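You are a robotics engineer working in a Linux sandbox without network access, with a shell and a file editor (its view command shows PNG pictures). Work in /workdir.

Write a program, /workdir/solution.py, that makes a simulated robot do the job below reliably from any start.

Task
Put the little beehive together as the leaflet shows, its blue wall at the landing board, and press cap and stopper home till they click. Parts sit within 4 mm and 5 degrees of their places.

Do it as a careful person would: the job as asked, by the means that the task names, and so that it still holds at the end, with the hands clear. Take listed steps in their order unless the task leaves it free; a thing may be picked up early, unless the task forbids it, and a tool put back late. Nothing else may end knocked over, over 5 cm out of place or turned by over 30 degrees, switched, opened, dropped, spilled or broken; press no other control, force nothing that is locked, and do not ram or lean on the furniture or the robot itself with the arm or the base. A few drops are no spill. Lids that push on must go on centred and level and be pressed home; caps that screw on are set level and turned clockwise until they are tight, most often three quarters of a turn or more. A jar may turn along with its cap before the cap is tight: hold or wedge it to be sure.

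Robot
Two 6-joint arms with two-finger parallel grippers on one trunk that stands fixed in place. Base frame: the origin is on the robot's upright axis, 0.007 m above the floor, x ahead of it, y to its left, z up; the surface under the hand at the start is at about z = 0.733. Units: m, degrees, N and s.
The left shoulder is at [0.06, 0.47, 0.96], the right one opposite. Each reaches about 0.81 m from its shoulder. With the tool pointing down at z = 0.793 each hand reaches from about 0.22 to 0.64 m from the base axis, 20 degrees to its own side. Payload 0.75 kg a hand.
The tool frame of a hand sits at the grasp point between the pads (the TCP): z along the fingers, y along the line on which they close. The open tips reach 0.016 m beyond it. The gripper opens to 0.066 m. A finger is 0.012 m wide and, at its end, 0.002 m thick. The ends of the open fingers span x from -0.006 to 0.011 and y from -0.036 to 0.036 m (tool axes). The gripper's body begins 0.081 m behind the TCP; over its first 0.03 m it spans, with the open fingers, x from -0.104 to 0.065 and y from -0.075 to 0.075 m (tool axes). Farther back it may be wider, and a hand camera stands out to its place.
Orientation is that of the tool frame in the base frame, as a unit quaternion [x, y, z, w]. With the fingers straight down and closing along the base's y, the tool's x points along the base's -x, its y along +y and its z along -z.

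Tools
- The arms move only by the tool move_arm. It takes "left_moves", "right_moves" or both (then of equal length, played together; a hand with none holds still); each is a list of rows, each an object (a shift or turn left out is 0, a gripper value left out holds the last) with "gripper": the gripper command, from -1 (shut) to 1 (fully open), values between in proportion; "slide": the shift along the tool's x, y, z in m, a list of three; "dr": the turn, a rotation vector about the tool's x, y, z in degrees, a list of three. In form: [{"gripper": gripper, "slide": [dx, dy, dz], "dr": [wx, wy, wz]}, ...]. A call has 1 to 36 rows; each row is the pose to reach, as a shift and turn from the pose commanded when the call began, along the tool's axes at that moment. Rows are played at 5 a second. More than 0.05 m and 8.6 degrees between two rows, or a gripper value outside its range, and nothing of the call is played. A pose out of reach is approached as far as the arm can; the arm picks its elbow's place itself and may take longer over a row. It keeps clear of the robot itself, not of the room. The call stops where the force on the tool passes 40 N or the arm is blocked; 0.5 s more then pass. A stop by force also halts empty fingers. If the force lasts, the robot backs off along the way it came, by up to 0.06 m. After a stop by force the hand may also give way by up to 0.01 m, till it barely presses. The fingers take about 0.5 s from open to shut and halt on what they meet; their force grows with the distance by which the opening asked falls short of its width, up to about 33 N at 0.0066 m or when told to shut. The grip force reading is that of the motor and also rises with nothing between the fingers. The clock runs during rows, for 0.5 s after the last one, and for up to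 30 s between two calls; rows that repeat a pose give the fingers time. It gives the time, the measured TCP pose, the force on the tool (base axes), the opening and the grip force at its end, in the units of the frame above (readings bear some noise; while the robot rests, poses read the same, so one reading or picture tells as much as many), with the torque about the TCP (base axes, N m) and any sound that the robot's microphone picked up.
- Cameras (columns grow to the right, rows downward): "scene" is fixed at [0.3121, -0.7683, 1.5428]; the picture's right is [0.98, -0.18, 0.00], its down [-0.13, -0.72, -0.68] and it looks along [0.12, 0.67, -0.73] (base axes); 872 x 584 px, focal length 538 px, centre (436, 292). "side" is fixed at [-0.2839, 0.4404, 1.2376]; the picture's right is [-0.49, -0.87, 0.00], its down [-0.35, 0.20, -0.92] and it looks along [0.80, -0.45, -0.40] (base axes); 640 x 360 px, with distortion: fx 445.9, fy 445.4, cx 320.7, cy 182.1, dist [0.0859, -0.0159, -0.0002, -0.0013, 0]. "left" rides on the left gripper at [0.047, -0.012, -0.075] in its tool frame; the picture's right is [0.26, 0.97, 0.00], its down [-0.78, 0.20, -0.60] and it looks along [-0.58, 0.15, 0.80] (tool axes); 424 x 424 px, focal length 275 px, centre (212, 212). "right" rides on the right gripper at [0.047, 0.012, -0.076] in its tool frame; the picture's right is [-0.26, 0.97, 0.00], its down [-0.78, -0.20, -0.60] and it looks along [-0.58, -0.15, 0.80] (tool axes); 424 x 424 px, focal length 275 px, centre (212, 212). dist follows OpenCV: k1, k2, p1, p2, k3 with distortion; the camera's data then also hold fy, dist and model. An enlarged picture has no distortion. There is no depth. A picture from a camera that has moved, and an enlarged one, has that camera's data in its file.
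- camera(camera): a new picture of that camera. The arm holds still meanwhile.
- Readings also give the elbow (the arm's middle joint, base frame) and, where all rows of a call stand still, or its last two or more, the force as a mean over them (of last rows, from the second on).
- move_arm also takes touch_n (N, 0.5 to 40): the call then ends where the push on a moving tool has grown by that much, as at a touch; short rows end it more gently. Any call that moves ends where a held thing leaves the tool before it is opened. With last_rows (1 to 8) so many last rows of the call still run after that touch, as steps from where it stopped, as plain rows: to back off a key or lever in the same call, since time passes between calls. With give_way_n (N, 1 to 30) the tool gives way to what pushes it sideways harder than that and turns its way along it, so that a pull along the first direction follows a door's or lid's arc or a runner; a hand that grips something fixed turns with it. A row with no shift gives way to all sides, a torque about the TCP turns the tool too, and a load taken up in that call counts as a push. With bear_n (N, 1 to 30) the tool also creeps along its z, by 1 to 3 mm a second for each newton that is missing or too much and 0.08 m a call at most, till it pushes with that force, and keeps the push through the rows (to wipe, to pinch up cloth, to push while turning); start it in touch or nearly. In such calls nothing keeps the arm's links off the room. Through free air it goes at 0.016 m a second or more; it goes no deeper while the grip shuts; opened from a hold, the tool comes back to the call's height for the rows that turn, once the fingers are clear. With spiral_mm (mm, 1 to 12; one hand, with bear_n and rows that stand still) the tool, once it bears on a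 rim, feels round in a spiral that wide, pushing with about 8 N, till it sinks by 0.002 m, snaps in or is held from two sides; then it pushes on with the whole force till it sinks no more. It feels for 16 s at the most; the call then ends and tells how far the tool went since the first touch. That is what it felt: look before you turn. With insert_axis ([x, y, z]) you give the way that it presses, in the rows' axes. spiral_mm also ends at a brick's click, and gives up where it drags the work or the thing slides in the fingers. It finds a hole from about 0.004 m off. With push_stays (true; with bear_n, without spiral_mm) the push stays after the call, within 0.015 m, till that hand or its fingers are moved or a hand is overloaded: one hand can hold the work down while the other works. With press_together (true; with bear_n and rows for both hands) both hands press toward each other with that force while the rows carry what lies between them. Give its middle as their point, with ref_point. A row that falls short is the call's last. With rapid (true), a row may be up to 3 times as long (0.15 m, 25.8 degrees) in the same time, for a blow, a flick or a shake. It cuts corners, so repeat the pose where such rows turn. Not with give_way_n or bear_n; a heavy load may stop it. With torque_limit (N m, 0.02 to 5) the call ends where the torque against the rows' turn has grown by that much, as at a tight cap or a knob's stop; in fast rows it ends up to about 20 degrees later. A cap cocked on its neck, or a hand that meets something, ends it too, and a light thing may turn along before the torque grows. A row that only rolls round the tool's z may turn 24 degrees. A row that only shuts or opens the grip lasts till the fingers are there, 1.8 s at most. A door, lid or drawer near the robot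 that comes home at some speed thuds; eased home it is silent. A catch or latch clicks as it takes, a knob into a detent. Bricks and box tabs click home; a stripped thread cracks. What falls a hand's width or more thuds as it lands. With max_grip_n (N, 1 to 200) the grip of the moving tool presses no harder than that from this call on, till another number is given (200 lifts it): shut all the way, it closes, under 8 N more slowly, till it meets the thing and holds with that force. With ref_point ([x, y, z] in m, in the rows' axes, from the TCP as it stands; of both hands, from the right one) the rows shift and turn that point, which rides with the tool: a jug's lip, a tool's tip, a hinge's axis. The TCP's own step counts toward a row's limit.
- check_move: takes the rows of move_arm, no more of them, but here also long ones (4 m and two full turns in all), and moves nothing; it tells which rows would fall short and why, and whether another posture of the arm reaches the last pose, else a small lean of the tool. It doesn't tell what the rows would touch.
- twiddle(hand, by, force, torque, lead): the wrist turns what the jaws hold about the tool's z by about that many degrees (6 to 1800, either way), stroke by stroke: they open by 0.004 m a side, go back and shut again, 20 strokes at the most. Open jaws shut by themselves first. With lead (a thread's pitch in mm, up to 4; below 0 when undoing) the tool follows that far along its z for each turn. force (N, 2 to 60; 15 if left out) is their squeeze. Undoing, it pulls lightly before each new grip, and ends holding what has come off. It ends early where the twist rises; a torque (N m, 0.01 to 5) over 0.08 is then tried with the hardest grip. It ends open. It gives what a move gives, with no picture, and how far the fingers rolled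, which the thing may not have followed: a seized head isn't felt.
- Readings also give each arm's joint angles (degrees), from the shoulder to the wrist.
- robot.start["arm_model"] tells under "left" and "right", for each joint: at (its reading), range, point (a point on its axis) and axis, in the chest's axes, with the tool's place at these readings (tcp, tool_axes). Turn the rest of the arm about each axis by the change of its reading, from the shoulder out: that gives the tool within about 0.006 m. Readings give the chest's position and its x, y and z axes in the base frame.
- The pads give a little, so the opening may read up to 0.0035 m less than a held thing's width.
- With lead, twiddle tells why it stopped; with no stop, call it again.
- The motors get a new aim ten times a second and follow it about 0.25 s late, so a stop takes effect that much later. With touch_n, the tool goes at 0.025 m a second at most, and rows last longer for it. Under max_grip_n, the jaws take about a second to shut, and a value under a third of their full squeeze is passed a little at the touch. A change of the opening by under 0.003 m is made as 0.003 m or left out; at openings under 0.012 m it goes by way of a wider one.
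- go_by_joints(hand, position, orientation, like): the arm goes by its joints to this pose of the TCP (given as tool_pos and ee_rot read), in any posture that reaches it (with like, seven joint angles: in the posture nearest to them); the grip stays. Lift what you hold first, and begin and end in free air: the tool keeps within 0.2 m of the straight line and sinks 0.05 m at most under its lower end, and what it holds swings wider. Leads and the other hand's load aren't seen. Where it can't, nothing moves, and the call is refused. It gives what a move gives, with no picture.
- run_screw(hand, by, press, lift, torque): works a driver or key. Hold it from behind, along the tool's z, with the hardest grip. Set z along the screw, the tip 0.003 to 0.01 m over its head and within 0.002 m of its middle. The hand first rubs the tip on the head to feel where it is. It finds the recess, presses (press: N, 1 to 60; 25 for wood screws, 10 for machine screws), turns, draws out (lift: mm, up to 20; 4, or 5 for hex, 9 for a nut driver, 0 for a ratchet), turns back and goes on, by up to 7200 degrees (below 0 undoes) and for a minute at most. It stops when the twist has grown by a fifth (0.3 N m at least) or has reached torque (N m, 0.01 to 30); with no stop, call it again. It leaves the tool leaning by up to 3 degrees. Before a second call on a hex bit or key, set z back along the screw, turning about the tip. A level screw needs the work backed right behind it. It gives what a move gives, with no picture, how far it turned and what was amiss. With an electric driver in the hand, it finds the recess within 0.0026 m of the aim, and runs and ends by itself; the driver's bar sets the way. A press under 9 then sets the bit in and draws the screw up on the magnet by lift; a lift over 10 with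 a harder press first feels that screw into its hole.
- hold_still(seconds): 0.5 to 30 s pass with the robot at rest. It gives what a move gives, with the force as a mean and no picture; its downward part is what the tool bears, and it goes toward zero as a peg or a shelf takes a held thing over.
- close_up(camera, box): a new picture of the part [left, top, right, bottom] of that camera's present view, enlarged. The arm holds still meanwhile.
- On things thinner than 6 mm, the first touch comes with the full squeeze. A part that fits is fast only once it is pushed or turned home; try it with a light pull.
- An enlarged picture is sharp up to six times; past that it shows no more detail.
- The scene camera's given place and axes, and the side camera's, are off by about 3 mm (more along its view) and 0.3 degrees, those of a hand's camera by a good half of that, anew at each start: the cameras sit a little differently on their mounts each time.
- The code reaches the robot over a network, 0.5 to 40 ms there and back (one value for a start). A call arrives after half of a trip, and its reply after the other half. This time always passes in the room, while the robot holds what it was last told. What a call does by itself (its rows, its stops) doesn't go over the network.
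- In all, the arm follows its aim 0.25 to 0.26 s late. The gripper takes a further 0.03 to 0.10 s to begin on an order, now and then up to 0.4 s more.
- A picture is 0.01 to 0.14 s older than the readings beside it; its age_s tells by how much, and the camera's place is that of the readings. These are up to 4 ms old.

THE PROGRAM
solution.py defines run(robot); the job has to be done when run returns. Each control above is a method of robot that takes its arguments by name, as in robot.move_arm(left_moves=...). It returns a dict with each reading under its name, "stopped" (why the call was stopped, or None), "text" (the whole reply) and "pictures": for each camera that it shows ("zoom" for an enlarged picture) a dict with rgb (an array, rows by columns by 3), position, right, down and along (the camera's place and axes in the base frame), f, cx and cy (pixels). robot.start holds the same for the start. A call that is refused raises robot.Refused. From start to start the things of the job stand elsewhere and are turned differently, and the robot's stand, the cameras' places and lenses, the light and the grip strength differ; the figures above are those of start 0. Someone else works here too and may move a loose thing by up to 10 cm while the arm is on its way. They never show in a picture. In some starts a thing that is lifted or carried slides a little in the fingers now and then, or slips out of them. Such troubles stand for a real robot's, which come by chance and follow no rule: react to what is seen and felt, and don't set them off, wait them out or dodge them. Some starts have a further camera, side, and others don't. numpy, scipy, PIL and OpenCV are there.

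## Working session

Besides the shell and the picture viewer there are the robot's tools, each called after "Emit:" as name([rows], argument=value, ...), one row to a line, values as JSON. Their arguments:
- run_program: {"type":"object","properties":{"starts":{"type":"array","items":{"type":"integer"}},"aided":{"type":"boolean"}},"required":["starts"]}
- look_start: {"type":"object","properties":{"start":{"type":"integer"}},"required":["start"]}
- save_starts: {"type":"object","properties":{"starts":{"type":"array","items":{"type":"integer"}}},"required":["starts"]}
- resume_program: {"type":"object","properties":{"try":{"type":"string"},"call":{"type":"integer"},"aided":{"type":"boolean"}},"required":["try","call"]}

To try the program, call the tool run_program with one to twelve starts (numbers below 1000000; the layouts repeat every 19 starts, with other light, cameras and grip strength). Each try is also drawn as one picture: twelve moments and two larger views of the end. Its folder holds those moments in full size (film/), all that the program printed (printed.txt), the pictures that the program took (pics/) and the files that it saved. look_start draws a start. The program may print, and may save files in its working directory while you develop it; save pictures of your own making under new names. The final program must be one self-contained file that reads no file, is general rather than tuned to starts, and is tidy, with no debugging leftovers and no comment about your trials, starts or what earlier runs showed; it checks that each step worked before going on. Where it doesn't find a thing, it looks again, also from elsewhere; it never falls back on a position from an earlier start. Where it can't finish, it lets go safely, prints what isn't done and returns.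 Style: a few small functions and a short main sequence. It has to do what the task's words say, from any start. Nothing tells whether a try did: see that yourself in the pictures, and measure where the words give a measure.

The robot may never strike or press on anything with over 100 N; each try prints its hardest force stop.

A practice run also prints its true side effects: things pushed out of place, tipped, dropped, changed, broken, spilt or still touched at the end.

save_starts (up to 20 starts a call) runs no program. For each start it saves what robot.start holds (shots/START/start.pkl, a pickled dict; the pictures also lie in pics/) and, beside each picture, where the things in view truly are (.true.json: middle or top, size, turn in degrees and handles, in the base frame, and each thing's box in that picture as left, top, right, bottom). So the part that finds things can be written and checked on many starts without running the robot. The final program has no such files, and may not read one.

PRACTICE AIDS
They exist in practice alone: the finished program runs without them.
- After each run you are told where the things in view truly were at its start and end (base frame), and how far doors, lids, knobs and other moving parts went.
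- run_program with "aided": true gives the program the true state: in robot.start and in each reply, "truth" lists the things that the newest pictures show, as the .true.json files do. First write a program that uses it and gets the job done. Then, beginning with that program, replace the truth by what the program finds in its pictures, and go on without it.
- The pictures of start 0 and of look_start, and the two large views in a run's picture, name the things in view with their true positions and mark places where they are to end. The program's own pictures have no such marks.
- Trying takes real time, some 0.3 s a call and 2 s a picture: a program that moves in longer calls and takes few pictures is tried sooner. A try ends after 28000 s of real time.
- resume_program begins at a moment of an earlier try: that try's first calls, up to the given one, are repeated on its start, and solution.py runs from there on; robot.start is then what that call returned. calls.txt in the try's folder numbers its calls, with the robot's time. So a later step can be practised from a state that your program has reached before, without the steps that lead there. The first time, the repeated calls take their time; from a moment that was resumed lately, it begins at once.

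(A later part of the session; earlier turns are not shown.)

```bash
cd /workdir && cat src/f_bench.py src/g_ways.py src/l_main.py
```

```text
# ---------------------------------------------------------------- what stands where

TRUNK = Body("trunk", Shape([box((-220, 185), 625, (700, 835), "robot")]), np.eye(4))
TABLE = Shape([box((0, 1200), 1200, (-150, 0), "mat")])

CELL = 4 * MM
GROUND = np.moveaxis(np.mgrid[0:300, -250:250, 0:1][..., 0], 0, -1) * CELL


def cells(points):
    """The rows and columns of points on the map of the table."""
    index = np.rint((points[..., :2] - GROUND[0, 0, :2]) / CELL).astype(np.int32)
    return tuple(np.moveaxis(np.clip(index, 0, np.array(GROUND.shape[:2], np.int32) - 1), -1, 0))


def footprint(shape, poses):
    """A map of what the shape covers at any of these poses."""
    covered = np.zeros(GROUND.shape[:2], np.uint8)
    for T in poses:
        cv2.fillConvexPoly(covered, cv2.convexHull(np.column_stack(cells(apply(T, shape.corners))[::-1])), 1)
    return covered > 0


def distances(covered):
    """A map of the distance to the covered cells in millimetres, negative within them."""
    away = lambda area: cv2.distanceTransform(np.uint8(~area), cv2.DIST_L2, 5).clip(0, 999) * CELL / MM
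    return away(covered) - away(~covered)


def outline(shape, T):
    """Points of a shape's frame, as balls of no size, round what it covers of the table in this attitude."""
    points = apply(T, shape.corners)
    corners = points[cv2.convexHull(np.float32(points[:, :2]), returnPoints=False)[:, 0]]
    sides = [np.linspace(a, b, int(np.linalg.norm(b - a) / (15 * MM)) + 2)[1:] for a, b in zip(corners, np.roll(corners, 1, 0))]
    return np.float32(np.pad(apply(inv(T), np.vstack(sides)), ((0, 0), (0, 1))))


def pooled(supports):
    shares, counts = np.transpose(list(supports))
    return shares @ counts / max(counts.sum(), 1), counts.sum()


def astray(support):
    """Whether pictures that should show a body fail to."""
    share, count = support
    return count > 30 and share < np.interp(count, (30, 200), (0.09, 0.19))


def racked(body):
    """Whether this is a wall in its rack, where it may lean either way."""
    return isinstance(body.base, Body) and body.base.name == "wall rack"


def leaning(wall, degrees):
    """The pose of a wall that leans so far in its pocket of the rack."""
    seat = min((wall.base.T @ T for _, T in STOCK["wall rack"]), key=lambda T: apart(T, wall.T)[0])
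    return seat @ shift(z=7) @ turn("x", degrees) @ shift(z=-7)


def lean_of(wall):
    return rotvec((inv(leaning(wall, 0)) @ wall.T)[:3, :3])[0] / DEG


class Bench:
    """The robot, its cameras and all that is known of the things on the table."""

    def __init__(self, robot):
        self.robot, self.side = robot, "scene"
        self.arms = [Arm(robot, "left"), Arm(robot, "right")]
        self.lens = View(robot.start["pictures"]["scene"])
        self.table = Body("table", TABLE, shift(z=742))
        self.bodies, self.lost, self.random = [], [], np.random.default_rng(0)
        self.urgency = 1  # how much it is worth to draw things nearer
        self.mat, self.rim = np.zeros(GROUND.shape[:2], bool), np.zeros((1, 2), np.int32)
        self.beyond = distances(~self.mat)

    def named(self, name):
        return [body for body in self.bodies if body.name == name]

    @property
    def floor(self):
        if not self.named("floor"):
            raise Trouble("the hive's floor is not to be seen")
        return self.named("floor")[0]

    def other(self, arm):
        return self.arms[arm is self.arms[0]]

    def resting(self, *left_out):
        return [body for body in self.bodies if body.base not in self.arms and body not in left_out]

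    def loose(self):
        """The parts that lie by themselves on the table."""
        return [body for body in self.bodies if not body.base and body.name not in STANDS]

    def obstacles(self, *left_out):
        return [TRUNK, self.table, *self.resting(*left_out)]

    def group(self, base):
        return [base, *(body for body in self.bodies if body.base is base)]

    def lose(self, body):
        """Forgets where a body is, with all that it bears."""
        body.base = None
        self.lost.append(self.group(body))
        self.bodies = [other for other in self.bodies if other not in self.lost[-1]]

    def shoot(self, owner, points=None):
        """A new picture by an arm's camera or by the fixed one, enlarged to the points if any are given."""
        lens = owner.lens
        if points is None:
            return View(self.robot.camera(camera=owner.side)["pictures"][owner.side], lens.T, self.limbs())
        pixels = np.clip(lens.project(points)[0], 0, lens.size)
        half = lens.size / 2 * np.clip(((np.ptp(pixels, axis=0) + 30) / lens.size).max(), 0.17, 0.95)
        middle = np.clip((pixels.min(0) + pixels.max(0)) / 2, half, lens.size - half)
        frame = [int(round(v)) for v in (*(middle - half), *(middle + half))]
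        return View(self.robot.close_up(camera=owner.side, box=frame)["pictures"]["zoom"], lens.T, self.limbs())

    def leeway(self, body, scale=1.0):
        """The play of a body on what bears it."""
        if body.base in self.arms:
            hand = body.base.T
            return Play([body], spread((2, 0.7, 2), (3, 3, 1), hand) * scale, apply(hand, PINCH * MM))
        if body.base:
            lean = 0.7 if body.base.name == "floor" else 2
            return Play([body], spread(0.7, (lean, lean, 0.7)) * scale, body.T[:3, 3])
        if body.T[2, 2] < 0.99:
            return Play([body], spread((2, 2, 1), 2) * scale, body.middle)
        return Play(self.group(body), spread((1.2, 1.2, 0.4 / np.sqrt(scale)), (0, 0, 0.06 / body.shape.radius)) * scale)

    def limbs(self):
        return [limb for arm in self.arms for limb in arm.bodies()]

    def glance(self, owner):
        """A wide view, its camera set right by the known things in it."""
        view = self.shoot(owner)
        if owner is not self:
            play = owner.play([view, *self.group(owner)[1:]])
            fit([view], self.resting(), [play], self.group(owner)[1:], (70, 36, 14, 6))
            owner.learn(play)
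        return view

    def chart(self, view):
        """Notes where a view shows the bare mat."""
        pixels, depth = view.project(GROUND + self.table.T[:3, 3])
        bare = (view.paints(pixels)[..., 0] > 0.3) & view.shows(pixels) & (depth > 0.1)
        self.mat |= cv2.medianBlur(np.uint8(bare), 7) > 0
        patches = cv2.findContours(np.uint8(self.mat), cv2.RETR_EXTERNAL, cv2.CHAIN_APPROX_SIMPLE)[0]
        self.rim = cv2.convexHull(max(patches, key=cv2.contourArea, default=self.rim))
        corners = np.vstack([self.rim[:, 0], np.column_stack(cells(TRUNK.corners)[::-1])])
        self.beyond = distances(cv2.fillConvexPoly(np.zeros_like(self.mat, np.uint8), cv2.convexHull(corners), 1) > 0)

    def overhang(self, balls):
        """How far each set of balls sticks out beyond the table and the trunk, where the room's walls may be."""
        return (self.beyond[cells(balls)] * MM + balls[..., 3]).max(-1, initial=0)

    def mat_room(self):
        """A map of the distance to where the table ends, or to where something stands that is no part of the job."""
        reach = cv2.getStructuringElement(cv2.MORPH_ELLIPSE, (35, 35))
        return distances(cv2.morphologyEx(np.uint8(self.mat), cv2.MORPH_CLOSE, reach) == 0)

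    def on_table(self, point):
        return cv2.pointPolygonTest(self.rim, np.float32(cells(point)[::-1]), True) * CELL > -35 * MM

    def cameras_on(self, points):
        """The cameras that have a free sight of some of these points."""
        points = np.vstack([points, (points + points.mean(0)) / 2, points.mean(0)])
        for owner in (*self.arms, self):
            pixels, depth = owner.lens.project(points)
            if (owner.lens.shows(pixels) & (depth < trace(owner.lens, pixels, self.limbs())[0])).mean() > 0.15:
                yield owner

    def refit(self, views, shown, guesses, scale, seats=()):
        """Fits some bodies as one, from each guessed pose of the first and snugly in each seat; gives the best fit's merit and play."""
        part, hidden, found = shown[0], [body for body in self.bodies if body not in shown], []
        for T, leeway, favour in [*((T, scale, 1) for T in guesses), *((T, 0.7, 1.08) for T in seats)]:
            move(self.group(part), T)
            play = self.leeway(part, leeway)
            share, count = pooled(fit(views, shown, [play], hidden, (int(40 * leeway), int(min(20 * leeway + 10, 30)), 12)).values())
            found.append((favour * share * count / (count + 20), part.T, play))
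        merit, T, play = max(found, key=first)
        move(self.group(part), T)
        return merit, play

    def refit_lean(self, views, wall, *guesses):
        self.refit(views, [wall], [*guesses, *(leaning(wall, degrees) for degrees in (-8, 0, 8))], 1)

    def refit_rack(self, views, group, guesses, scale, _):
        """Fits the wall rack by its base first, and again as a whole; in between, each wall finds its own lean."""
        before, found = [body.T for body in group], []
        for shown in (group[:1], group):
            self.refit(views, shown, guesses, 2.3 * scale)
            for wall in group[1:]:
                self.refit_lean(views, wall)
                wall.T = leaning(wall, lean_of(wall))
            found.append((*self.refit(views, group, [group[0].T], 2.3 * scale), [body.T for body in group]))
            arrange(group, before)
        merit, play, poses = max(found, key=first)
        arrange(group, poses)
        return merit, play

    def look(self, part, points=None, scale=1.0, guesses=(), seats=()):
        """Sets hands and bodies right by new pictures, enlarged on the part or the points; gives their support."""
        points = part.corners if points is None else points
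        hidden = lambda shown: [body for body in self.bodies if body not in shown]
        views, plays, still = [], {}, self.resting()
        for owner in self.cameras_on(points):
            new = [self.shoot(owner, points)]
            if owner is self:
                plays[owner] = Play(new, spread(2, 0.15), points.mean(0))
            else:
                new = [self.shoot(owner)] + new if owner.moved else new
                plays[owner] = owner.play(new + self.group(owner)[1:])
            fit(new[:1], still, [plays[owner]], hidden(still), (16, 6))
            views += new
        if not views:
            return {body: (0.0, 0) for body in self.bodies}
        grounds = [self.leeway(body) for body in still if not body.base and body is not part]
        firm = [body for body in still if not racked(body)]
        fit(views, firm, grounds, hidden(firm), (8,), 9)
        refit = self.refit_rack if part.name == "wall rack" and scale > 2 else self.refit
        own = refit(views, self.group(part), guesses or [part.T], scale, seats)[1]
        support = fit(views, self.bodies, [own, *plays.values(), *grounds], limits=(8,))
        for wall in filter(racked, still):
            if support[wall][0] < 0.28 and support[wall][1] > 60:
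                self.refit_lean(views, wall, *[wall.T] * (wall is part))
        support = fit(views, self.bodies, [own, *plays.values(), *grounds], limits=(5,))
        for arm in self.arms:
            if arm in plays:
                arm.learn(plays[arm])
            if arm.held:
                arm.hold = inv(arm.held.T) @ arm.T
        return {body: pooled(map(support.get, self.group(body))) for body in support}
# ---------------------------------------------------------------- ways through free air

def joint_way(arm, start, end):
    """Postures from one to another, a row apart, easing in and out."""
    T = forward(arm.shoulder, np.linspace(start, end, 7))[0]
    rows = int(6 * max(max(mm / 28, degrees / 5.5) for mm, degrees in map(apart, T, T[1:]))) + 2
    share = np.cumsum(np.minimum(np.minimum(np.arange(rows), np.arange(rows)[::-1]) + 1, 3))
    return start + np.outer(share / share[-1], end - start)


def clearance(bench, arm, postures, gap=None, left_out=()):
    """The room that an arm and its load have at each posture."""
    balls = arm.balls(postures, gap)
    return np.minimum(room(balls, bench.obstacles(*left_out)), room_between(balls, bench.other(arm).balls()))


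def detours(random):
    """Ways to leave a tool pose: up or back at first, then at random."""
    for up, back in ((0, 0), (50, 0), (0, 60), (120, 0), (80, 80), (-60, 0)):
        yield 0, lambda T: shift(z=up) @ T @ shift(z=-back)
    for _ in range(250):
        twist = spread(45, 14) @ random.normal(size=6) * random.uniform(0.2, 1.5)
        yield random.random(), lambda T: shift(z=25) @ nudged(T, twist) @ shift(z=-15)


def free_way(arm, start, end, clear, random):
    """Postures that link two others by clear stretches, grown from both ends."""
    outs, ins = [[start]], [[end]]
    for share, leave in detours(random):
        for ways, opposite in ((outs, ins), (ins, outs)):
            way = ways[int(share * len(ways))]
            q = backward(arm.shoulder, leave(forward(arm.shoulder, way[-1])[0]))
            if not np.allclose(q, way[-1]):
                if not (np.isfinite(strain(q)) and clear(way[-1], q)):
                    continue
                ways.append(way := [*way, q])
            for rest in sorted(opposite, key=lambda other: np.abs(other[-1] - q).sum())[:4]:
                if clear(q, rest[-1]):
                    whole = way + rest[::-1] if ways is outs else rest + way[::-1]
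                    for k in range(len(whole) - 2, 0, -1):
                        if clear(whole[k - 1], whole[k + 1]):
                            del whole[k]
                    return whole[1:]
    raise Trouble(f"the {arm.side} arm has no free way")


def travel(bench, arm, T, gap=None):
    """Takes a hand to a pose by a way that keeps clear of everything."""
    start, end = backward(arm.shoulder, np.array([arm.T, T]))
    at_ends = np.r_[clearance(bench, arm, start[None]), clearance(bench, arm, end[None])]
    overhang = bench.overhang(arm.balls(np.array([start, end]))).max() + 25 * MM

    def clear(a, b):
        postures = np.linspace(a, b, 2 * len(joint_way(arm, a, b)))
        if bench.overhang(arm.balls(postures)).max() > overhang:
            return False
        gone = np.linalg.norm(forward(arm.shoulder, postures)[0][:, None, :3, 3] - [arm.T[:3, 3], T[:3, 3]], axis=2)
        return (clearance(bench, arm, postures) > np.minimum((at_ends - 3 * MM + 0.06 * gone).min(1), 22 * MM)).all()

    stations = [arm.q, *(arm.joints_for(forward(arm.shoulder, q)[0]) for q in free_way(arm, start, end, clear, bench.random))]
    arm.follow(np.vstack([joint_way(arm, a, b) for a, b in zip(stations, stations[1:])]), gap)


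def park(bench, arm):
    """Folds an arm out of the way, its camera facing the middle of the table; a load stays over the table."""
    posture = np.array([-22, 12, 72, 0, 85, 0] if arm.held else [-66 * np.sign(arm.shoulder[1]), -13, 103, 0, 72, 0]) * DEG
    if np.abs(arm.q - posture).max() > 10 * DEG:
        travel(bench, arm, forward(arm.shoulder, posture)[0])
# ---------------------------------------------------------------- the job

def free_hand(bench, arm):
    """After a mishap: finds out whether a hand still has its part, and gets it clear of things."""
    part = arm.held
    if part:
        arm.grip(0)
        if arm.clicked:
            part.base = bench.floor
        if arm.gap > 0.8 and part.base is arm:
            lift_clear(bench, arm, 96)
            return locate(bench, part, swings(arm, arm.hold))
        arm.held = None
        if part.base is arm:
            bench.lose(part)
    if clearance(bench, arm, backward(arm.shoulder, arm.T[None]))[0] < 15 * MM:
        let_go(bench, arm, part)
    if arm.T[2, 3] < bench.table.T[2, 3] + 0.18:
        lift_clear(bench, arm, 96)


def recover(bench):
    for arm in sorted(bench.arms, key=lambda arm: arm.held is not None):
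        free_hand(bench, arm)
    take_stock(bench)


def persist(bench, step, *arguments):
    """Does a step, and after each mishap sorts things out and tries it again; tells whether it got done."""
    for attempt in range(10):
        try:
            if attempt:
                recover(bench)
            step(bench, *arguments)
            return True
        except (Trouble, bench.robot.Refused) as trouble:
            print(trouble)
    return False


def empty_hands(bench, wanted=None):
    """Puts down what the hands hold, but for the wanted part."""
    for arm in bench.arms:
        if arm.held not in (None, wanted) and not set_aside(bench, arm.held, footprint(HIVE, [bench.floor.T]), bench.floor.T):
            raise Trouble(f"there is no room for the {arm.held.name}")


def fill(bench, place):
    """Gets a part of the right kind into a place of the hive."""
    spare = [part for part in bench.named(place.name) if all(part is not other.part for other in LEAFLET)]
    if not spare:
        raise Trouble(f"the {place.name} is not to be seen")
    place.base = bench.floor
    part = max(spare, key=lambda part: (part.base is place.base, part.base in bench.arms, not part.base, part.middle[0]))
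    if not place.holds(part) or place.clicks and not any(arm.clicked for arm in bench.arms):
        empty_hands(bench, part)
        bring_hive(bench, part, place)
        bring_part(bench, part)
        set_in(bench, fetch(bench, part, place), place)
    place.part, part.base, bench.urgency = part, place.base, 1
    for arm in bench.arms:
        arm.clicked = False


def stand_back(bench):
    for arm in bench.arms:
        park(bench, arm)


def run(robot):
    bench = Bench(robot)
    if persist(bench, survey):
        for place in LEAFLET:
            if not persist(bench, fill, place):
                break
    for step in (empty_hands, put_rack_back, stand_back):
        persist(bench, step)
    missing = [place.name for place in LEAFLET if not place.part]
    print("Not fitted: " + ", ".join(missing) if missing else "The hive is put together.")
```

```bash
cd /workdir && cat src/i_grasps.py && cat exp/yaw.py exp/press.py exp/go.py
```

```text
# ---------------------------------------------------------------- choosing grasps

LIFT, HOVER = 24, 12
HAND_OVER_COST = 3.0
CLOSING = {"x": [turn("z", 90)], "y": [np.eye(4)], "z": [turn("x", 90)], "round": [turn("z", a) for a in range(0, 180, 30)]}


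class Grasps:
    """All the ways to pinch a shape: tool poses in its frame, with the widths between the fingers."""

    def __init__(self, name):
        options = [(shift(*point) @ axes, turn("y", tilt) @ turn("z", flip) @ shift(*-PINCH), width, price)
                   for pinches, price in ((PINCHES, 0), (SHALLOW_PINCHES, 4))
                   for axis, width, points in pinches.get(name, ()) for point in points for axes in CLOSING[axis]
                   for tilt in range(0, 360, 15) for flip in (0, 180)]
        at, tool, width, price = map(np.array, zip(*options))
        self.model = Body(name, SHAPES[name], np.eye(4))
        free = self.fits(at @ tool, width)
        self.at, self.tool, self.width, self.price = at[free], tool[free], width[free], price[free]
        self.T = self.at @ self.tool

    def fits(self, tools, widths):
        return room(placed(tools, hand_balls(widths + 4)), [self.model]) > 0.4 * MM

    def askew(self, degrees):
        """The same grasps with the fingers leaning against the faces that they pinch."""
        tools = self.tool.copy()
        tools[:, 1, 3] -= 6 * MM * tools[:, 2, 2] * np.sin(degrees * DEG)
        return self.at @ turn("x", degrees) @ tools

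    @functools.cache
    def spans(self, degrees):
        """The widths that leaning fingers have to get round; infinite where they would reach too deep."""
        spans = np.full(len(self.T), np.inf)
        for extra in range(15, -1, -3):
            spans = np.where(self.fits(self.askew(degrees), self.width + extra), self.width + extra, spans)
        return spans

    def beside(self, hold, width):
        """The cost of each grasp as a second one, while another hand has this hold."""
        coarse = np.r_[0, 1, 5, 8, 11, 13:22, 22, 23, 27, 30, 33, 35:len(hand_balls(0))]
        if not hasattr(self, "balls"):
            self.balls = placed(self.T, hand_balls(self.width + 12)[:, coarse]).astype(np.float32)
        gap = room_between(placed(hold, hand_balls(width + 12)[coarse]).astype(np.float32), self.balls) / MM
        facing = np.maximum(-self.T[:, :3, 2] @ hold[:3, 2], 0)
        return np.where(gap > 6, (np.maximum(18 - gap, 0) / 9) ** 2 + 2 * facing ** 2 + self.price, np.inf)

    def slippage_cost(self, hold):
        """The cost of a hold for having crept away from the places that are good to pinch."""
        away = np.linalg.norm(self.at[:, :3, 3] - apply(hold, PINCH * MM), axis=1).min() / MM
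        return min(0.5 * max(away - 3, 0) ** 2, 12)

    def pairs(self):
        return np.array([self.beside(T, width) for T, width in zip(self.T, self.width)])


grasps_of = functools.cache(Grasps)


def twist_cost(part, holds, tools):
    """How hard its weight twists a part between the fingers."""
    lever = (inv(holds) @ np.r_[part.shape.centre, 1])[..., :3] - PINCH * MM
    torque = np.cross(lever, tools[..., 2, :3]) * HEFT.get(part.name, 0.15)
    return ((torque / [0.12, 0.05, 0.12]) ** 2).sum(-1)


def miss_cost(part):
    """The cost of each grasp for being like one that has failed on this part."""
    holds = grasps_of(part.name).T
    return sum(5 * np.exp(-(((holds - miss) * [1.5, 1.5, 1.5, 40]) ** 2).sum((1, 2))) for miss in part.misses)


def nearness_cost(balls, bodies):
    """The cost of each set of balls for coming near the bodies."""
    spare = room(balls * [1, 1, 1, 1.1], bodies, 8 * MM) / MM
    return np.where(spare > -1.5, ((8 - spare) / 4.5) ** 2, np.inf)


def tightness(bench, arm, part, tools, gaps):
    """The cost of stacks of tool poses (way point, grasp): for strain, and for coming near other things."""
    q = backward(arm.shoulder, tools)
    cost = strain(q).max(0) + np.where(np.ptp(q, axis=0).max(1) < 80 * DEG, 0, np.inf)
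    k = np.nonzero(np.isfinite(cost))[0]
    if len(k):
        hands = hand_balls(gaps[k])
        balls = np.array([arm_balls(arm.shoulder, postures[k], hands) for postures in q])
        cost[k] += (nearness_cost(balls, bench.obstacles(part)) + np.interp(bench.overhang(balls), (0.02, 0.1), (0, 2))).max(0)
    return cost


def leans(part):
    """By how much the fingers may lean against the faces that they pinch, each with its cost."""
    if racked(part):  # a wall that is cocked in its pocket would lift the rack along
        return [(degrees, (degrees / 10) ** 2) for degrees in sorted(range(-21, 22, 3), key=abs) if abs(lean_of(part) + degrees) < 10.5]
    most = 35 if part.name in ("wall rack", "roof") else 10 if part.T[2, 2] > 0.99 else 25
    return [(degrees, (degrees / 8) ** 2) for degrees in sorted(range(-most, most + 1, 5), key=abs)]


def pick_costs(bench, arm, part, lift=LIFT, options=None):
    """For each grasp the cost of taking the part with it, and by how much the fingers have to lean."""
    grasps = grasps_of(part.name)
    cost, lean = np.full(len(grasps.T), np.inf), np.zeros(len(grasps.T))
    for degrees, price in options or leans(part):
        k = np.nonzero((cost > price + 2) & (grasps.spans(degrees) < 60))[0]
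        tools = part.T @ grasps.askew(degrees)[k]
        way = np.array([tools, tools @ shift(z=-20), tools @ shift(z=-50), shift(z=lift) @ tools])
        new = tightness(bench, arm, part, way, grasps.spans(degrees)[k] + 8) + price
        new += twist_cost(part, grasps.T[k], tools) * (lift > 0) + 0.5 * (1 + tools[:, 2, 2])
        lean[k], cost[k] = np.where(new < cost[k], degrees, lean[k]), np.minimum(new, cost[k])
    return cost + grasps.price + miss_cost(part), lean


def least_pick_cost(bench, part):
    return min(pick_costs(bench, arm, part)[0].min() for arm in bench.arms)


def slant_cost(part, holds, seat):
    """How ill these holds suit pushing the part straight down into its seat."""
    tools = seat @ holds
    aside = (tools @ np.r_[PINCH * MM, 1])[:, :2] - apply(seat, part.shape.middle)[:2]
    blind = ("slide" in part.name) & ((holds @ np.r_[LENS * MM, 1])[:, 1] > -20 * MM)  # the wall would hide the rails
    return 6 * (1 + tools[:, 2, 2]) + (aside ** 2).sum(1) / (25 * MM) ** 2 + twist_cost(part, holds, tools) + 7 * blind


def place_costs(bench, arm, part, place, holds, widths):
    """For each hold the cost of setting the part in its place, and the best of the place's equal seats."""
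    costs = []
    for seat in place.poses():
        tools = shift(z=place.drop) @ seat @ holds
        cost = slant_cost(part, holds, seat) * (1 if place.base else 0.2)
        k = np.nonzero(cost < 12)[0]
        rise = place.entry - place.drop
        way = np.array([tools, tools @ shift(z=-30), shift(z=rise / 2) @ tools, shift(z=rise + HOVER) @ tools,
                        shift(z=place.entry + HOVER) @ seat @ place.stand_off @ holds])
        cost[cost >= 12] = np.inf
        cost[k] += tightness(bench, arm, part, way[:, k], widths[k] + 5)
        costs.append(cost)
    return np.min(costs, 0), np.argmin(costs, 0)


def onward_costs(bench, part, place, hand_overs):
    """For each arm and grasp the cost of getting the part to its place with at most so many hand-overs."""
    grasps = grasps_of(part.name)
    direct = {arm: place_costs(bench, arm, part, place, grasps.T, grasps.width)[0] for arm in bench.arms}
    costs = direct
    for _ in range(hand_overs):
        costs = {arm: np.minimum(direct[arm], HAND_OVER_COST + (grasps.pairs + costs[bench.other(arm)]).min(1))
                 for arm in bench.arms}
    return costs


@functools.cache
def meeting_poses():
    """Poses of a tool between the shoulders, high over the table."""
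    return np.array([pose(position) @ turn("z", yaw) @ turn("y", 180 - tilt) @ turn("z", roll - yaw)
                     for position in grid((0.33, 0.42, 0.5), (-0.1, 0, 0.1), (0.98, 1.08)) for tilt in (0, 22, 45, 68, 90)
                     for yaw in range(0, 360, 30 if tilt else 360) for roll in range(0, 360, 30)])


def plan_meeting(bench, giver, onward):
    """The taker's best grasp for a hand-over, with the pose at which the giver holds the part out."""
    part, taker = giver.held, bench.other(giver)
    grasps, best = grasps_of(part.name), (np.inf, None, None)
    giving = strain(backward(giver.shoulder, meeting_poses())) + twist_cost(part, giver.hold, meeting_poses())
    middles = meeting_poses() @ inv(giver.hold) @ np.r_[part.shape.middle, 1]
    giving += np.interp(bench.mat_room()[cells(middles)], (0, 80), (2.5, 0)) + 3 * np.maximum(middles[:, 2] - 0.9, 0)
    tools, giving = meeting_poses()[giving < 6], giving[giving < 6]
    costs = grasps.beside(giver.hold, giver.gap) + onward + miss_cost(part)
    for k in np.argsort(costs)[:40]:
        if costs[k] + 0.5 >= best[0]:
            break
        takes = tools @ inv(giver.hold) @ grasps.T[k]
        q = backward(taker.shoulder, np.array([takes, takes @ shift(z=-55)]))
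        total = costs[k] + giving + strain(q).max(0) + twist_cost(part, grasps.T[k], takes)
        total += 0.3 * strain(backward(giver.shoulder, tools @ shift(z=-45))) + 99 * (np.ptp(q, axis=0).max(1) > 1)
        few = np.argsort(total)[:12]
        a = giver.balls(backward(giver.shoulder, tools[few]))
        b = taker.balls(q[0, few], grasps.width[k])
        free = (room(np.hstack([a, b]), bench.obstacles()) > 0.03) & (room_between(a[:, -12:], b[:, -12:]) > 0.03)
        for j in few[free][:1]:
            best = min(best, (total[j], k, tools[j]), key=first)
    if best[0] > 90:
        raise Trouble(f"the {part.name} cannot be passed to the other hand")
    return best[1:]


class Place:
    """Where a part goes: one of several equal seats, on the hive's floor or on the table.

    Heights over the seat (mm): at entry the part reaches the hive, at mouth the fit gets close, at drop it is let go.
    """

    def __init__(self, name, seats, entry, mouth=0, drop=0, clicks=False):
        self.name, self.seats, self.entry, self.mouth, self.drop, self.clicks = name, seats, entry, mouth, drop, clicks
        slide = "slide" in name  # a slide comes down well clear of its wall, and then with its foot along it
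        self.stand_off, self.lean = shift(y=-14 * slide), shift(y=0.6 * slide) @ turn("x", 1.5 * slide)
        self.base, self.part = None, None  # the floor that it is on, and the part that has been set in it
        corners = SHAPES[name].corners
        self.feet = corners[np.abs(corners[:, 2] / MM - (76.4 if name in ("feeder", "frame") else 0)) < 1]

    def poses(self):
        return [seat if self.base is None else self.base.T @ seat for seat in self.seats]

    def holds(self, part):
        """Whether the part sits in one of the seats; a round one may be turned any way, and the slab is loose in its feeder."""
        axes, slack = slice(2 if len(self.seats) > 2 else 0, 3), (9 if self.name == "slab" else 3.8) * MM
        return any(np.linalg.norm(apply(seat, part.shape.middle) - part.middle) < slack
                   and (apply(part.T, self.feet) - apply(seat, self.feet))[:, 2].max() < 1.1 * slack
                   and np.linalg.norm((seat - part.T)[:3, axes], axis=0).max() < 4.8 * DEG for seat in self.poses())


def ways(count, seat):
    return [seat @ turn("z", 360 * k / count) for k in range(count)]


FRONT, BACK = shift(0, -63, 30), shift(0, 63, 30) @ turn("z", 180)
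LEAFLET = [
    Place("white wall", [BACK], 105, 105), Place("blue wall", [FRONT], 105, 105),
    *(Place("end wall", ways(2, shift(x, 0, 30) @ turn("z", 90)), 105, 105) for x in (-101, 101)),
    Place("yellow slide", [FRONT @ shift(y=-5.5)], 48, 48, drop=28),
    Place("green slide", [BACK @ shift(y=-5.5)], 55, 55, drop=35),
    Place("feeder", ways(2, shift(70, 0, 40.4)), 95, 18.6),
    Place("slab", ways(2, shift(70, 0, 43.4)), 82, 82, drop=18),
    *(Place("frame", ways(2, shift(x, 0, 40.4)), 95, 18.6) for x in (-70, 35, -35, 0)),
    Place("crown board", [shift(0, 0, 125.4)], 10, 10),
    Place("cage", ways(12, shift(-17.5, 0, 78.6)), 52, 52),
    Place("stopper", ways(12, shift(70, 0, 125.4)), 4.7, 4.7, clicks=True),
    Place("cap", ways(12, shift(-17.5, 0, 141)), 8, 8, clicks=True),
    Place("roof", ways(2, shift(0, 0, 122.5)), 32.5, 12.5),
]
WEDGING=(25,32,39)
def run(robot):
    bench=begin(robot); survey(bench); snap(bench,'S')
    rack=bench.named('wall rack')[0]
    for rnd,(dx,dy,dyaw) in enumerate(((20,0,0),(-20,0,0))):
      try:
        poses=np.array([rack.T@shift(dx*k,dy*k) for k in range(1,5)])
        hs=drag_handles(bench,rack); res=[h.best_grip(bench,poses,[TRUNK,*bench.resting(*bench.group(rack))]) for h in hs]
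        j=max(range(len(hs)),key=lambda j:(res[j][1],-abs(hs[j].point[0]-.001*dx)))
        arm,part,k,lean=res[j][0]; g=grasps_of(part.name); slant=lean_of(part)+lean
        park(bench,bench.other(arm)); pinch(bench,arm,part,k,lean); T0=arm.T; R0=rack.T
        print(arm.side,part.name,hs[j].point*1e3,'slant %.0f'%slant,'z',(inv(R0)@T0)[:3,2],'reach',res[j][1],'gap',arm.gap)
        for P in poses[:res[j][1]]:
            A=arm.T; arm.glide(P@inv(R0)@T0,6,free=False); F=arm.force; gp=arm.gap; arm.follow([arm.q],free=False)
            G=pose(arm.T[:3,3]-A[:3,3])@rack.T; G[2,3]=R0[2,3]
            s=look_among(bench,rack,[G@shift(y=y) for y in (0,-20,20)])
            print(' '.join(map(str,['hand',(R0[:3,:3].T@offset(T0,arm.T)[:3])[:2]*1e3,'rack',(inv(R0)@rack.T)[:2,3]*1e3,'yaw %.1f'%(offset(R0,rack.T)[5]/DEG),'gap %.1f'%gp,F,'%.2f'%s[0]])))
        let_go(bench,arm,part); locate(bench,rack,[rack.T]); lift_clear(bench,arm,48)
      except Trouble as e: print(e); recover(bench)
def run(robot):
    bench=begin(robot); survey(bench)
    for name,forces in (('roof',(8,15,24)),('crown board',(3,8)),('green slide',(3,))):
      part=bench.named(name)[0]
      for N in forces:
       try:
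        arm=min(bench.arms,key=lambda a:np.linalg.norm(a.shoulder-part.middle)); park(bench,bench.other(arm))
        d=unit((arm.shoulder-part.middle)*[1,1,0]); spot=part.middle+d*{'roof':.06,'crown board':.04}.get(name,0)
        col=np.r_[spot,0]+np.outer(np.arange(60,-60,-0.25)*MM,(0,0,1,0)); top=col[np.argmax(room(col[:,None],[part])<=0),:3]
        step=pose(d*.03)
        tools=np.array([pose(top,T[:3,:3])@shift(*-PINCH) for T in meeting_poses()[:300]])
        c=tightness(bench,arm,part,np.array([tools,step@tools,shift(z=30)@tools]),np.zeros(len(tools)))+5*(1+tools[:,2,2]); T=tools[c.argmin()]
        travel(bench,arm,shift(z=25)@T); arm.grip(0); confirm(bench,part,scale=2); arm.settle(shift(z=8)@T,[PINCH*MM],1.5,4); arm.glide(T,3,free=False)
        J=jacobian(arm.shoulder,arm.q); load=-N*(J[:3]+np.cross(J[3:].T,arm.T[:3,:3]@PINCH*MM).T)[2]/STIFFNESS
        P=part.T; arm.follow([arm.joints_for(T)+load*k/3 for k in (1,2,3)],free=False); F0=arm.force; A=arm.T
        arm.follow([arm.joints_for(X)+load for X in line(T,step@T,4,5)],free=False); F1=arm.force; went=offset(A,arm.T)*SC
        arm.glide(shift(z=30)@arm.T,5); look_among(bench,part,line(P,step@P,10,5)+[P])
        print(name,N,'tilt %.0f'%(np.arccos(-T[2,2])/DEG),F0,F1,'hand',went[:3],'part',(offset(P,part.T)*SC)[[0,1,5]])
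       except Trouble as e: print(e); recover(bench)
RES=None
UPTO=17
_run,_Bench,_fill,_survey=run,Bench,fill,survey
_wrap('set_aside',lambda b,p,*s:(p.name,)); _wrap('recover',lambda b:()); _wrap('touch_top',lambda b,a,p,t:(p.name,t[:,2]))
_print=print
def print(*a): log('PRINT',*a); _print(str(a[0])[:90])
def fill(bench,place):
    if place.part: return
    snap(bench,f'FILL {LEAFLET.index(place)} {place.name}'); _fill(bench,place)
def run(robot):
    bench=begin(robot,RES)
    try:
        if RES or persist(bench,survey):
            for place in LEAFLET[:UPTO]:
                if not persist(bench,fill,place): break
        snap(bench,'TIDY')
        for step in (empty_hands,put_rack_back,stand_back): persist(bench,step)
        snap(bench,'END')
        print('missing %s'%[p.name for p in LEAFLET if not p.part][:3])
    except Exception: log('CRASH',traceback.format_exc()); snap(bench,'crash'); raise
```

```bash
cd /workdir && cat src/b_parts.py && cat exp/devkit.py
```

```text
# ---------------------------------------------------------------- the parts (millimetres)

COLOURS = {  # brightness against the mat, log(red / green), log(blue / green), and their spreads
    "mat": (0.0, -0.10, -0.27, 0.5, 0.06, 0.08), "oak": (-0.1, 0.35, -0.50, 0.4, 0.08, 0.17),
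    "pine": (0.3, 0.23, -0.40, 0.4, 0.07, 0.13), "blue": (-0.1, -0.22, 0.05, 0.4, 0.14, 0.11),
    "white": (0.4, 0.07, -0.13, 0.4, 0.07, 0.10), "brown": (-0.6, 0.31, -0.30, 0.35, 0.11, 0.12),
    "yellow": (0.0, 0.23, -1.15, 0.6, 0.14, 0.42), "green": (-0.1, -0.42, -0.42, 0.4, 0.18, 0.16),
    "red": (-0.3, 0.95, -0.18, 0.5, 0.40, 0.15), "pink": (0.1, 0.58, 0.11, 0.5, 0.20, 0.10),
    "zinc": (0.3, 0.03, -0.04, 0.45, 0.08, 0.12), "black": (-1.0, 0.09, -0.13, 0.5, 0.10, 0.19),
    "mesh": (-0.1, 0.08, -0.12, 0.8, 0.08, 0.10), "hole": (-0.9, 0.05, -0.35, 0.6, 0.16, 0.25),
    "bore": (-0.6, 0.62, 0.10, 0.5, 0.20, 0.10), "robot": (-0.7, 0.07, -0.10, 0.5, 0.08, 0.10),
}
PAINTS, HUES = list(COLOURS), np.float32(list(COLOURS.values()))
SIGNS = list(itertools.product((-1, 1), (-1, 1)))


def floor_shape():
    solids = [box(115, 77, (16, 30), "oak"), box(50, (-104, -77), (22, 30), "oak")]
    solids += [box((80 * s, 110 * s), 77, (0, 16), "oak") for s in (-1, 1)]
    post = (((92.9, 115), (54.9, 77)), ((87, 115), (68.2, 77)), ((106.2, 115), (49, 77)), ((87, 95.8), (49, 57.8)))
    solids += [box(np.multiply(x, sx), np.multiply(y, sy), (30, 135), "oak", 1.5) for sx, sy in SIGNS for x, y in post]
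    return Shape(solids)


def long_wall_shape(paint, rail_top):
    """The notched ledge is on the +y side, the rails for a slide on the -y side."""
    solids = [box(92.5, 5, (0, 105), paint), box(86, (5, 13), (78.3, 86.8), "pine")]
    solids += [box((max(x - 7.5, -86), min(x + 7.5, 86)), (5, 13), (86.8, 93.6), "pine", 2)
               for x in 35 * (np.arange(6) - 2.5)]
    for s in (-1, 1):
        solids += [box((22.4 * s, 28.4 * s), (-13, -5), (20, rail_top), "zinc"),
                   box((17 * s, 28.4 * s), (-13, -9), (20, rail_top), "zinc")]
    return Shape(solids)


def frame_shape():
    bars = [box(7.9, (40 * s, 46 * s), (0, 76.4), "pine") for s in (-1, 1)]
    return Shape([box(9.5, 56.5, (76.4, 85), "pine"), box(7.9, 46, (0, 6), "pine"), box(1.5, 40, (6, 76.4), "yellow"), *bars])


def feeder_shape():
    solids = [box(12, 46, (0, 3), "black")]
    for s in (-1, 1):
        solids += [box((9.5 * s, 12 * s), 46, (0, 85), "black"), box(12, (43 * s, 46 * s), (0, 85), "black"),
                   box(9.4, (46 * s, 56.5 * s), (76.4, 85), "black")]
    return Shape(solids)


def wall_rack_shape():
    """Only the nearest pocket is hollow, for a finger to go in."""
    wood = ((105.2, (-82.4, 65)), (105.2, (-103.4, -94)), ((55.3, 105.2), (-94, -82.4)), ((-105.2, -55.3), (-94, -82.4)))
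    pockets = ((55.3, (-52.1, -40.5)), (93.3, 5.8), (29.2, (-13.8, 0)), (93.3, (44.3, 55.9)), (29.2, (36.3, 50)))
    return Shape([*(box(x, y, (0, 20), "brown") for x, y in wood), *(box(x, y, (19, 20.02), "hole") for x, y in pockets)])


def slide_shape(paint, *openings):
    return Shape([box(22, (-3, 0), (0, 80), paint), box(7.5, (-17.6, -3), (64, 79.7), paint),
                  *(box(x, (-3.02, 0.02), z, look) for x, z, look in openings)])


SHAPES = {
    "floor": floor_shape(),
    "blue wall": long_wall_shape("blue", 48),
    "white wall": long_wall_shape("white", 55),
    "end wall": Shape([plate(54.5, 5, 105, "pine", 1.5)]),
    "yellow slide": slide_shape("yellow", *((12, (z, z + 4), "hole") for z in (4, 10, 16))),
    "green slide": slide_shape("green", (15, (11, 47), "mesh")),
    "feeder": feeder_shape(),
    "slab": Shape([plate(7.6, 39, 76, "white", 2)]),
    "frame": frame_shape(),
    "crown board": Shape([box(95, 48, (0, 4.7), "pine"), box(86, 57, (0, 4.7), "pine"),
                          box((13.2, 26.6), 25.7, (4.7, 22.7), "brown", 1),
                          disc(7, (4, 4.72), "mat", -17.5), disc(9.1, (4, 4.72), "mat", 70)]),
    "cage": Shape([disc(6.4, (0, 51.5), "yellow", taper=1.3), disc(13.1, (51.5, 62.3), "yellow"), disc(5.9, (62.3, 70), "yellow")]),
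    "stopper": Shape([disc(8.8, (0, 4.7), "red", taper=1.1), disc(12.5, (4.7, 17.2), "red", bevel=1)]),
    "cap": Shape([disc(10.6, (0, 14), "pink", bevel=1), disc(6.6, (-0.02, 1), "bore")]),
    "roof": Shape([box(126, 88, (44.5, 47.5), "zinc"), box(123.3, 85.4, (0, 44.5), "blue"),
                   box(39.5, 7.6, (47.5, 67.3), "brown", 1)]),
    "wall rack": wall_rack_shape(),
    "holder": Shape([box(100, 24.5, (0, 25.5), "brown"), box((62.5, 77.5), 7.5, (20, 25.52), "hole"),
                     *(box((x - 23, x + 23), (3.2, 7.8), (20, 25.52), "hole") for x in (-68, 2))]),
    "frame rack": Shape([box((-244.3, 18), 58, (0, 20), "brown")]),
}
STANDS = ("floor", "wall rack", "frame rack", "holder")
HIVE = Shape([box(115, 82, (0, 135), "oak")])
STOCK = {
    "wall rack": [("white wall", shift(0, 50.1, 6)), ("blue wall", shift(0, 0, 6)),
                  ("end wall", shift(0, -46.3, 6)), ("end wall", shift(0, -88.2, 6))],
    "frame rack": [("slab", shift(0, 0, 6)), *(("frame", shift(-93.1 - 44.1 * k, 0, 6)) for k in range(4))],
}
SLOTS = {  # where else parts may be stowed
    "frame rack": [("feeder", shift(-46, 0, 6))],
    "holder": [*(("cage", shift(x, 0, 6)) for x in (-70, 70)),
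               *((name, shift(x, 0, 6) @ turn("z", yaw) @ shift(y=7))
                 for name in ("yellow slide", "green slide") for x in (-68, 0, 68) for yaw in (0, 180))],
}
LONG_WALL_PINCHES = [("y", 10, grid((-70, -35, 0, 35, 70), 0, 95) + grid((-78, 78), 0, (20, 60)))]
SLIDE_PINCHES = [("x", 15, grid(0, (-9, -12.5), 70)), ("x", 44, grid(0, -5.5, (45, 68)) + grid(0, -2.5, 74) + grid(0, -1.5, (12, 40))),
                 ("y", 3, grid((-15, 15), -1.5, (27, 54))), ("z", 15.7, grid(0, -9, 72))]
PINCHES = {  # the axis along which the fingers close, the width between them and the points between their tips
    "floor": [(axis, 28, grid((-101, 101), (-63, 63), 118)) for axis in "xy"],
    "wall rack": [("y", 9.4, grid((-40, 0, 40), -98.7, 11))],
    "blue wall": LONG_WALL_PINCHES, "white wall": LONG_WALL_PINCHES,
    "end wall": [("y", 10, grid((-40, -20, 0, 20, 40), 0, 90) + grid((-42, 42), 0, (24, 55)))],
    "yellow slide": SLIDE_PINCHES, "green slide": SLIDE_PINCHES,
    "feeder": [("x", 24, grid(0, (-34, -17, 0, 17, 34), 78) + grid(0, (-34, 34), (14, 45)))],
    "slab": [("x", 15.2, grid(0, (-27, -13, 0, 13, 27), 67.5) + grid(0, (-27, 27), (12, 38)))],
    "frame": [("x", 19, grid(0, (-40, -20, 0, 20, 40), 74)), ("x", 15.8, grid(0, (-39, 39), (12, 45)))],
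    "crown board": [("x", 13.4, grid(19.9, (-15, 0, 15), 12)), ("z", 4.7, grid((-60, -10), (-44, 44), 2.35))],
    "cage": [("round", 26.2, grid(0, 0, 57)), ("round", 12.8, grid(0, 0, 25))],
    "stopper": [("round", 25, grid(0, 0, 11))],
    "cap": [("round", 21.2, grid(0, 0, 7))],
    "roof": [("y", 15.2, grid((-28, -14, 0, 14, 28), 0, 55))],
}
LEDGE_PINCHES = [("z", 8.5, grid((-35, 0, 35), 8, 82.5)), ("x", 56.8, grid(0, -8, 40))]
SHALLOW_PINCHES = {  # for parts that lie flat
    "blue wall": LEDGE_PINCHES, "white wall": LEDGE_PINCHES,
    "feeder": [("z", 8.6, grid((-2, 2), (-53, 53), 80.7)), ("y", 3, grid(0, (-44.5, 44.5), 80))],
    "frame": [("z", 8.6, grid((-4.5, 4.5), (-28, 0, 28), 80.7)), ("y", 6, grid((-4, 4), (-43, 43), (20, 50)))],
}
HEFT = {"floor": 0, "blue wall": 1.2, "white wall": 1.2, "end wall": 0.7, "feeder": 0.7, "slab": 1.0, "frame": 0.5,
        "crown board": 0.7, "roof": 3.0}  # newtons; the other parts weigh next to nothing
import pickle,time,os,sys,traceback
np.set_printoptions(precision=1,suppress=True,linewidth=220)
SC=np.array([1e3]*3+[1/DEG]*3)
_T0=time.time()
def log(*a):
    with open('log.txt','a') as f: __import__('builtins').print(f'[{PX.n if PX else 0} {time.time()-_T0:.0f}]',*a,file=f)
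PX=None
class Proxy:
    def __init__(s,r,n=0): s.r=r; s.start=r.start; s.Refused=r.Refused; s.n=n; s.last=r.start
    def __getattr__(s,k):
        if k.startswith('__'): raise AttributeError(k)
        def f(**kw):
            s.n+=1; o=getattr(s.r,k)(**kw)
            if 'clock' in o: s.last=o
            extra=[l for l in o['text'].split('\n') if l and 'joints allow' not in l and not l.startswith(('clock','left_','right_','chest','stops so far'))]
            if extra and k not in('camera','close_up'): log(k,extra)
            return o
        return f
NAMES={'hive floor':'floor','blue front wall':'blue wall','white back wall':'white wall','end wall':'end wall','yellow entrance slide':'yellow slide','green vent slide':'green slide','comb frame':'frame','black feeder':'feeder','sugar slab':'slab','crown board':'crown board','queen cage':'cage','hive roof':'roof'}
def from_truth(bench,TT):
    B=[]
    for t in TT:
        n=NAMES[t['name']]; S=SHAPES[n]
        B.append(Body(n,S,pose(t['centre'])@turn('z',t['yaw'])@turn('x',-90 if t['tilt']==90 else t['tilt'])@pose(-S.middle)))
    g=lambda n:[b for b in B if b.name==n][0]
    wr=Body('wall rack',SHAPES['wall rack'],g('blue wall').T@shift(z=-6)); fr=Body('frame rack',SHAPES['frame rack'],g('slab').T@shift(z=-6))
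    bench.table.T=shift(z=g('floor').T[2,3]/MM)
    for b in B:
        if 'wall' in b.name: b.base=wr
        if b.name in('frame','slab','feeder') and b.T[2,3]>bench.table.T[2,3]+0.003: b.base=fr
    bench.bodies=B+[wr,fr]
def overlay(view,bodies,others=(),k=1,spacing=4):
    im=cv2.resize(view.rgb,None,fx=k,fy=k,interpolation=cv2.INTER_CUBIC)
    px=visible_edges(view,bodies,others,spacing)[1]
    for p in (px+0.5)*k-0.5: cv2.circle(im,(int(p[0]*16),int(p[1]*16)),8,(255,0,255),-1,cv2.LINE_AA,4)
    return im
_shoot,_look=Bench.shoot,Bench.look
SHOTS=[]
def shoot_(s,*a,**k):
    v=_shoot(s,*a,**k); SHOTS.append(v); return v
def slim(v): return dict(rgb=cv2.imencode('.png',v.rgb)[1],T=v.T,f=v.f,c=v.centre)
def look_(s,part,*a,**k):
    SHOTS.clear(); b4={o:o.T for o in s.arms}; P={b:b.T for b in s.bodies}; t=time.process_time()
    sup=_look(s,part,*a,**k)
    log('look',part.name,'%.2f/%d'%sup[part],'moved',offset(P[part],part.T)*SC,*[f'{o.side} {offset(b4[o],o.T)*SC}' for o in s.arms if np.abs(offset(b4[o],o.T)*SC).max()>0.5],len(SHOTS),'views','all %.2f'%(sum(a*n for a,n in sup.values())/max(1,sum(n for a,n in sup.values()))),'cpu %.1f'%(time.process_time()-t))
    rb=[b for arm in s.arms for b in arm.bodies()]
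    pickle.dump(dict(views=[slim(v) for v in SHOTS],bodies=[(b.name,b.T,P[b]) for b in s.bodies],part=s.bodies.index(part),robot=[(b.name,b.T) for b in rb],truth=PX.last.get('truth')),open(f'look{PX.n:04d}.pkl','wb'))
    return sup
Bench.shoot,Bench.look=shoot_,look_
_settle=Arm.settle
def settle_(s,T,*a,**k):
    n=PX.n; r=_settle(s,T,*a,**k); log('settle',s.side,PX.n-n,'calls miss %.2f'%r,offset(s.T,T)*SC); return r
Arm.settle=settle_
class _P(pickle.Pickler):
    def persistent_id(s,o):
        if isinstance(o,Proxy): return 'robot'
        if isinstance(o,Shape): return next((k for k,v in {**SHAPES,'TABLE':TABLE}.items() if v is o))
        if isinstance(o,type) and globals().get(o.__name__) is o: return 'class '+o.__name__
class _U(pickle.Unpickler):
    def persistent_load(s,k): return PX if k=='robot' else globals()[k[6:]] if k.startswith('class ') else {**SHAPES,'TABLE':TABLE}[k]
def snap(bench,tag=''):
    log('SNAP',tag,'call',PX.n,'clock',PX.last['clock']); _P(open(f'snap{PX.n:04d}.pkl','wb')).dump((PX.n,bench,[(p.base,p.part) for p in LEAFLET]))
def begin(robot,resume=None):
    global PX
    PX=Proxy(robot)
    if resume:
        PX.n,bench,L=_U(open(resume,'rb')).load()
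        for p,l in zip(LEAFLET,L): p.base,p.part=l
        return bench
    return Bench(PX)
def state(arm,tag,T=None): log(tag,arm.side,'gap %.1f'%arm.gap,'F',arm.force,'grip',PX.last[arm.side+'_grasp_force'],'' if T is None else offset(arm.T,T)*SC)
_find=Search.go_on
def find(s,owner,view):
    t=time.process_time(); m=_find(s,owner,view); b=s.body
    log('find',b.name,owner.side,m,'%.2f'%s.merit,b.middle*1e3,'%.0f'%heading(b.T),'tilt %.0f'%(np.arccos(np.clip(b.T[2,2],-1,1))/DEG),'cpu %.1f'%(time.process_time()-t)); return m
Search.go_on=find
_glance=Bench.glance
def dump(s,P=None,part=0):
    rb=[b for arm in s.arms for b in arm.bodies()]
    pickle.dump(dict(views=[slim(v) for v in SHOTS],bodies=[(b.name,b.T,(P or {}).get(b,b.T)) for b in s.bodies],part=part,robot=[(b.name,b.T) for b in rb],truth=PX.last.get('truth')),open(f'look{PX.n:04d}.pkl','wb'))
def glance_(s,o):
    SHOTS.clear(); b4=getattr(o,'T',None); v=_glance(s,o)
    log('glance',o.side,'' if b4 is None else offset(b4,o.T)*SC); dump(s); return v
Bench.glance=glance_
def _wrap(name,fmt):
    f=globals()[name]
    def g(*a,**k):
        log(name.upper(),*fmt(*a,**k)); return f(*a,**k)
    globals()[name]=g
def _gd(G): return f'at {apply(G,PINCH*MM)*1e3} z {G[:3,2]} y {G[:3,1]}'
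_wrap('pinch',lambda b,arm,part,k,lean=0:(arm.side,part.name,'lean %d'%lean,_gd(G:=grasps_of(part.name).askew(lean)[k]),grasps_of(part.name).spans(lean)[k],'q',backward(arm.shoulder,part.T@G)/DEG))
_wrap('seize',lambda arm,part,at:(arm.side,'gap %.1f'%arm.gap))
_wrap('set_in',lambda b,arm,pl:(arm.side,pl.name,_gd(arm.hold)))
def lay_truth(bench):
    from_truth(bench,PX.start['truth']); F=pickle.load(open('/workdir/v/floors.pkl','rb')); n=min(F,key=lambda k:np.linalg.norm(F[k]-bench.named('floor')[0].middle))
    for k,T in pickle.load(open('/workdir/v/lay.pkl','rb'))[n].items(): bench.bodies.append(Body(k,SHAPES[k],T))
_follow=Arm.follow
def follow_(s,postures,gap=None,free=True):
    d=dict(side=s.side,q0=s.q.copy(),aim0=s.aim,postures=np.array(postures),bands=s.friction.bands.copy(),free=free,held=s.held and s.held.name,sh=s.shoulder)
    r=_follow(s,postures,gap,free)
    d.update(n=PX.n,q1=s.q.copy(),aim=s.aim,ja=PX.last.get(s.side+'_joint angles'),F=s.force)
    with open('follow.pkl','ab') as f: pickle.dump(d,f)
    return r
Arm.follow=follow_
```

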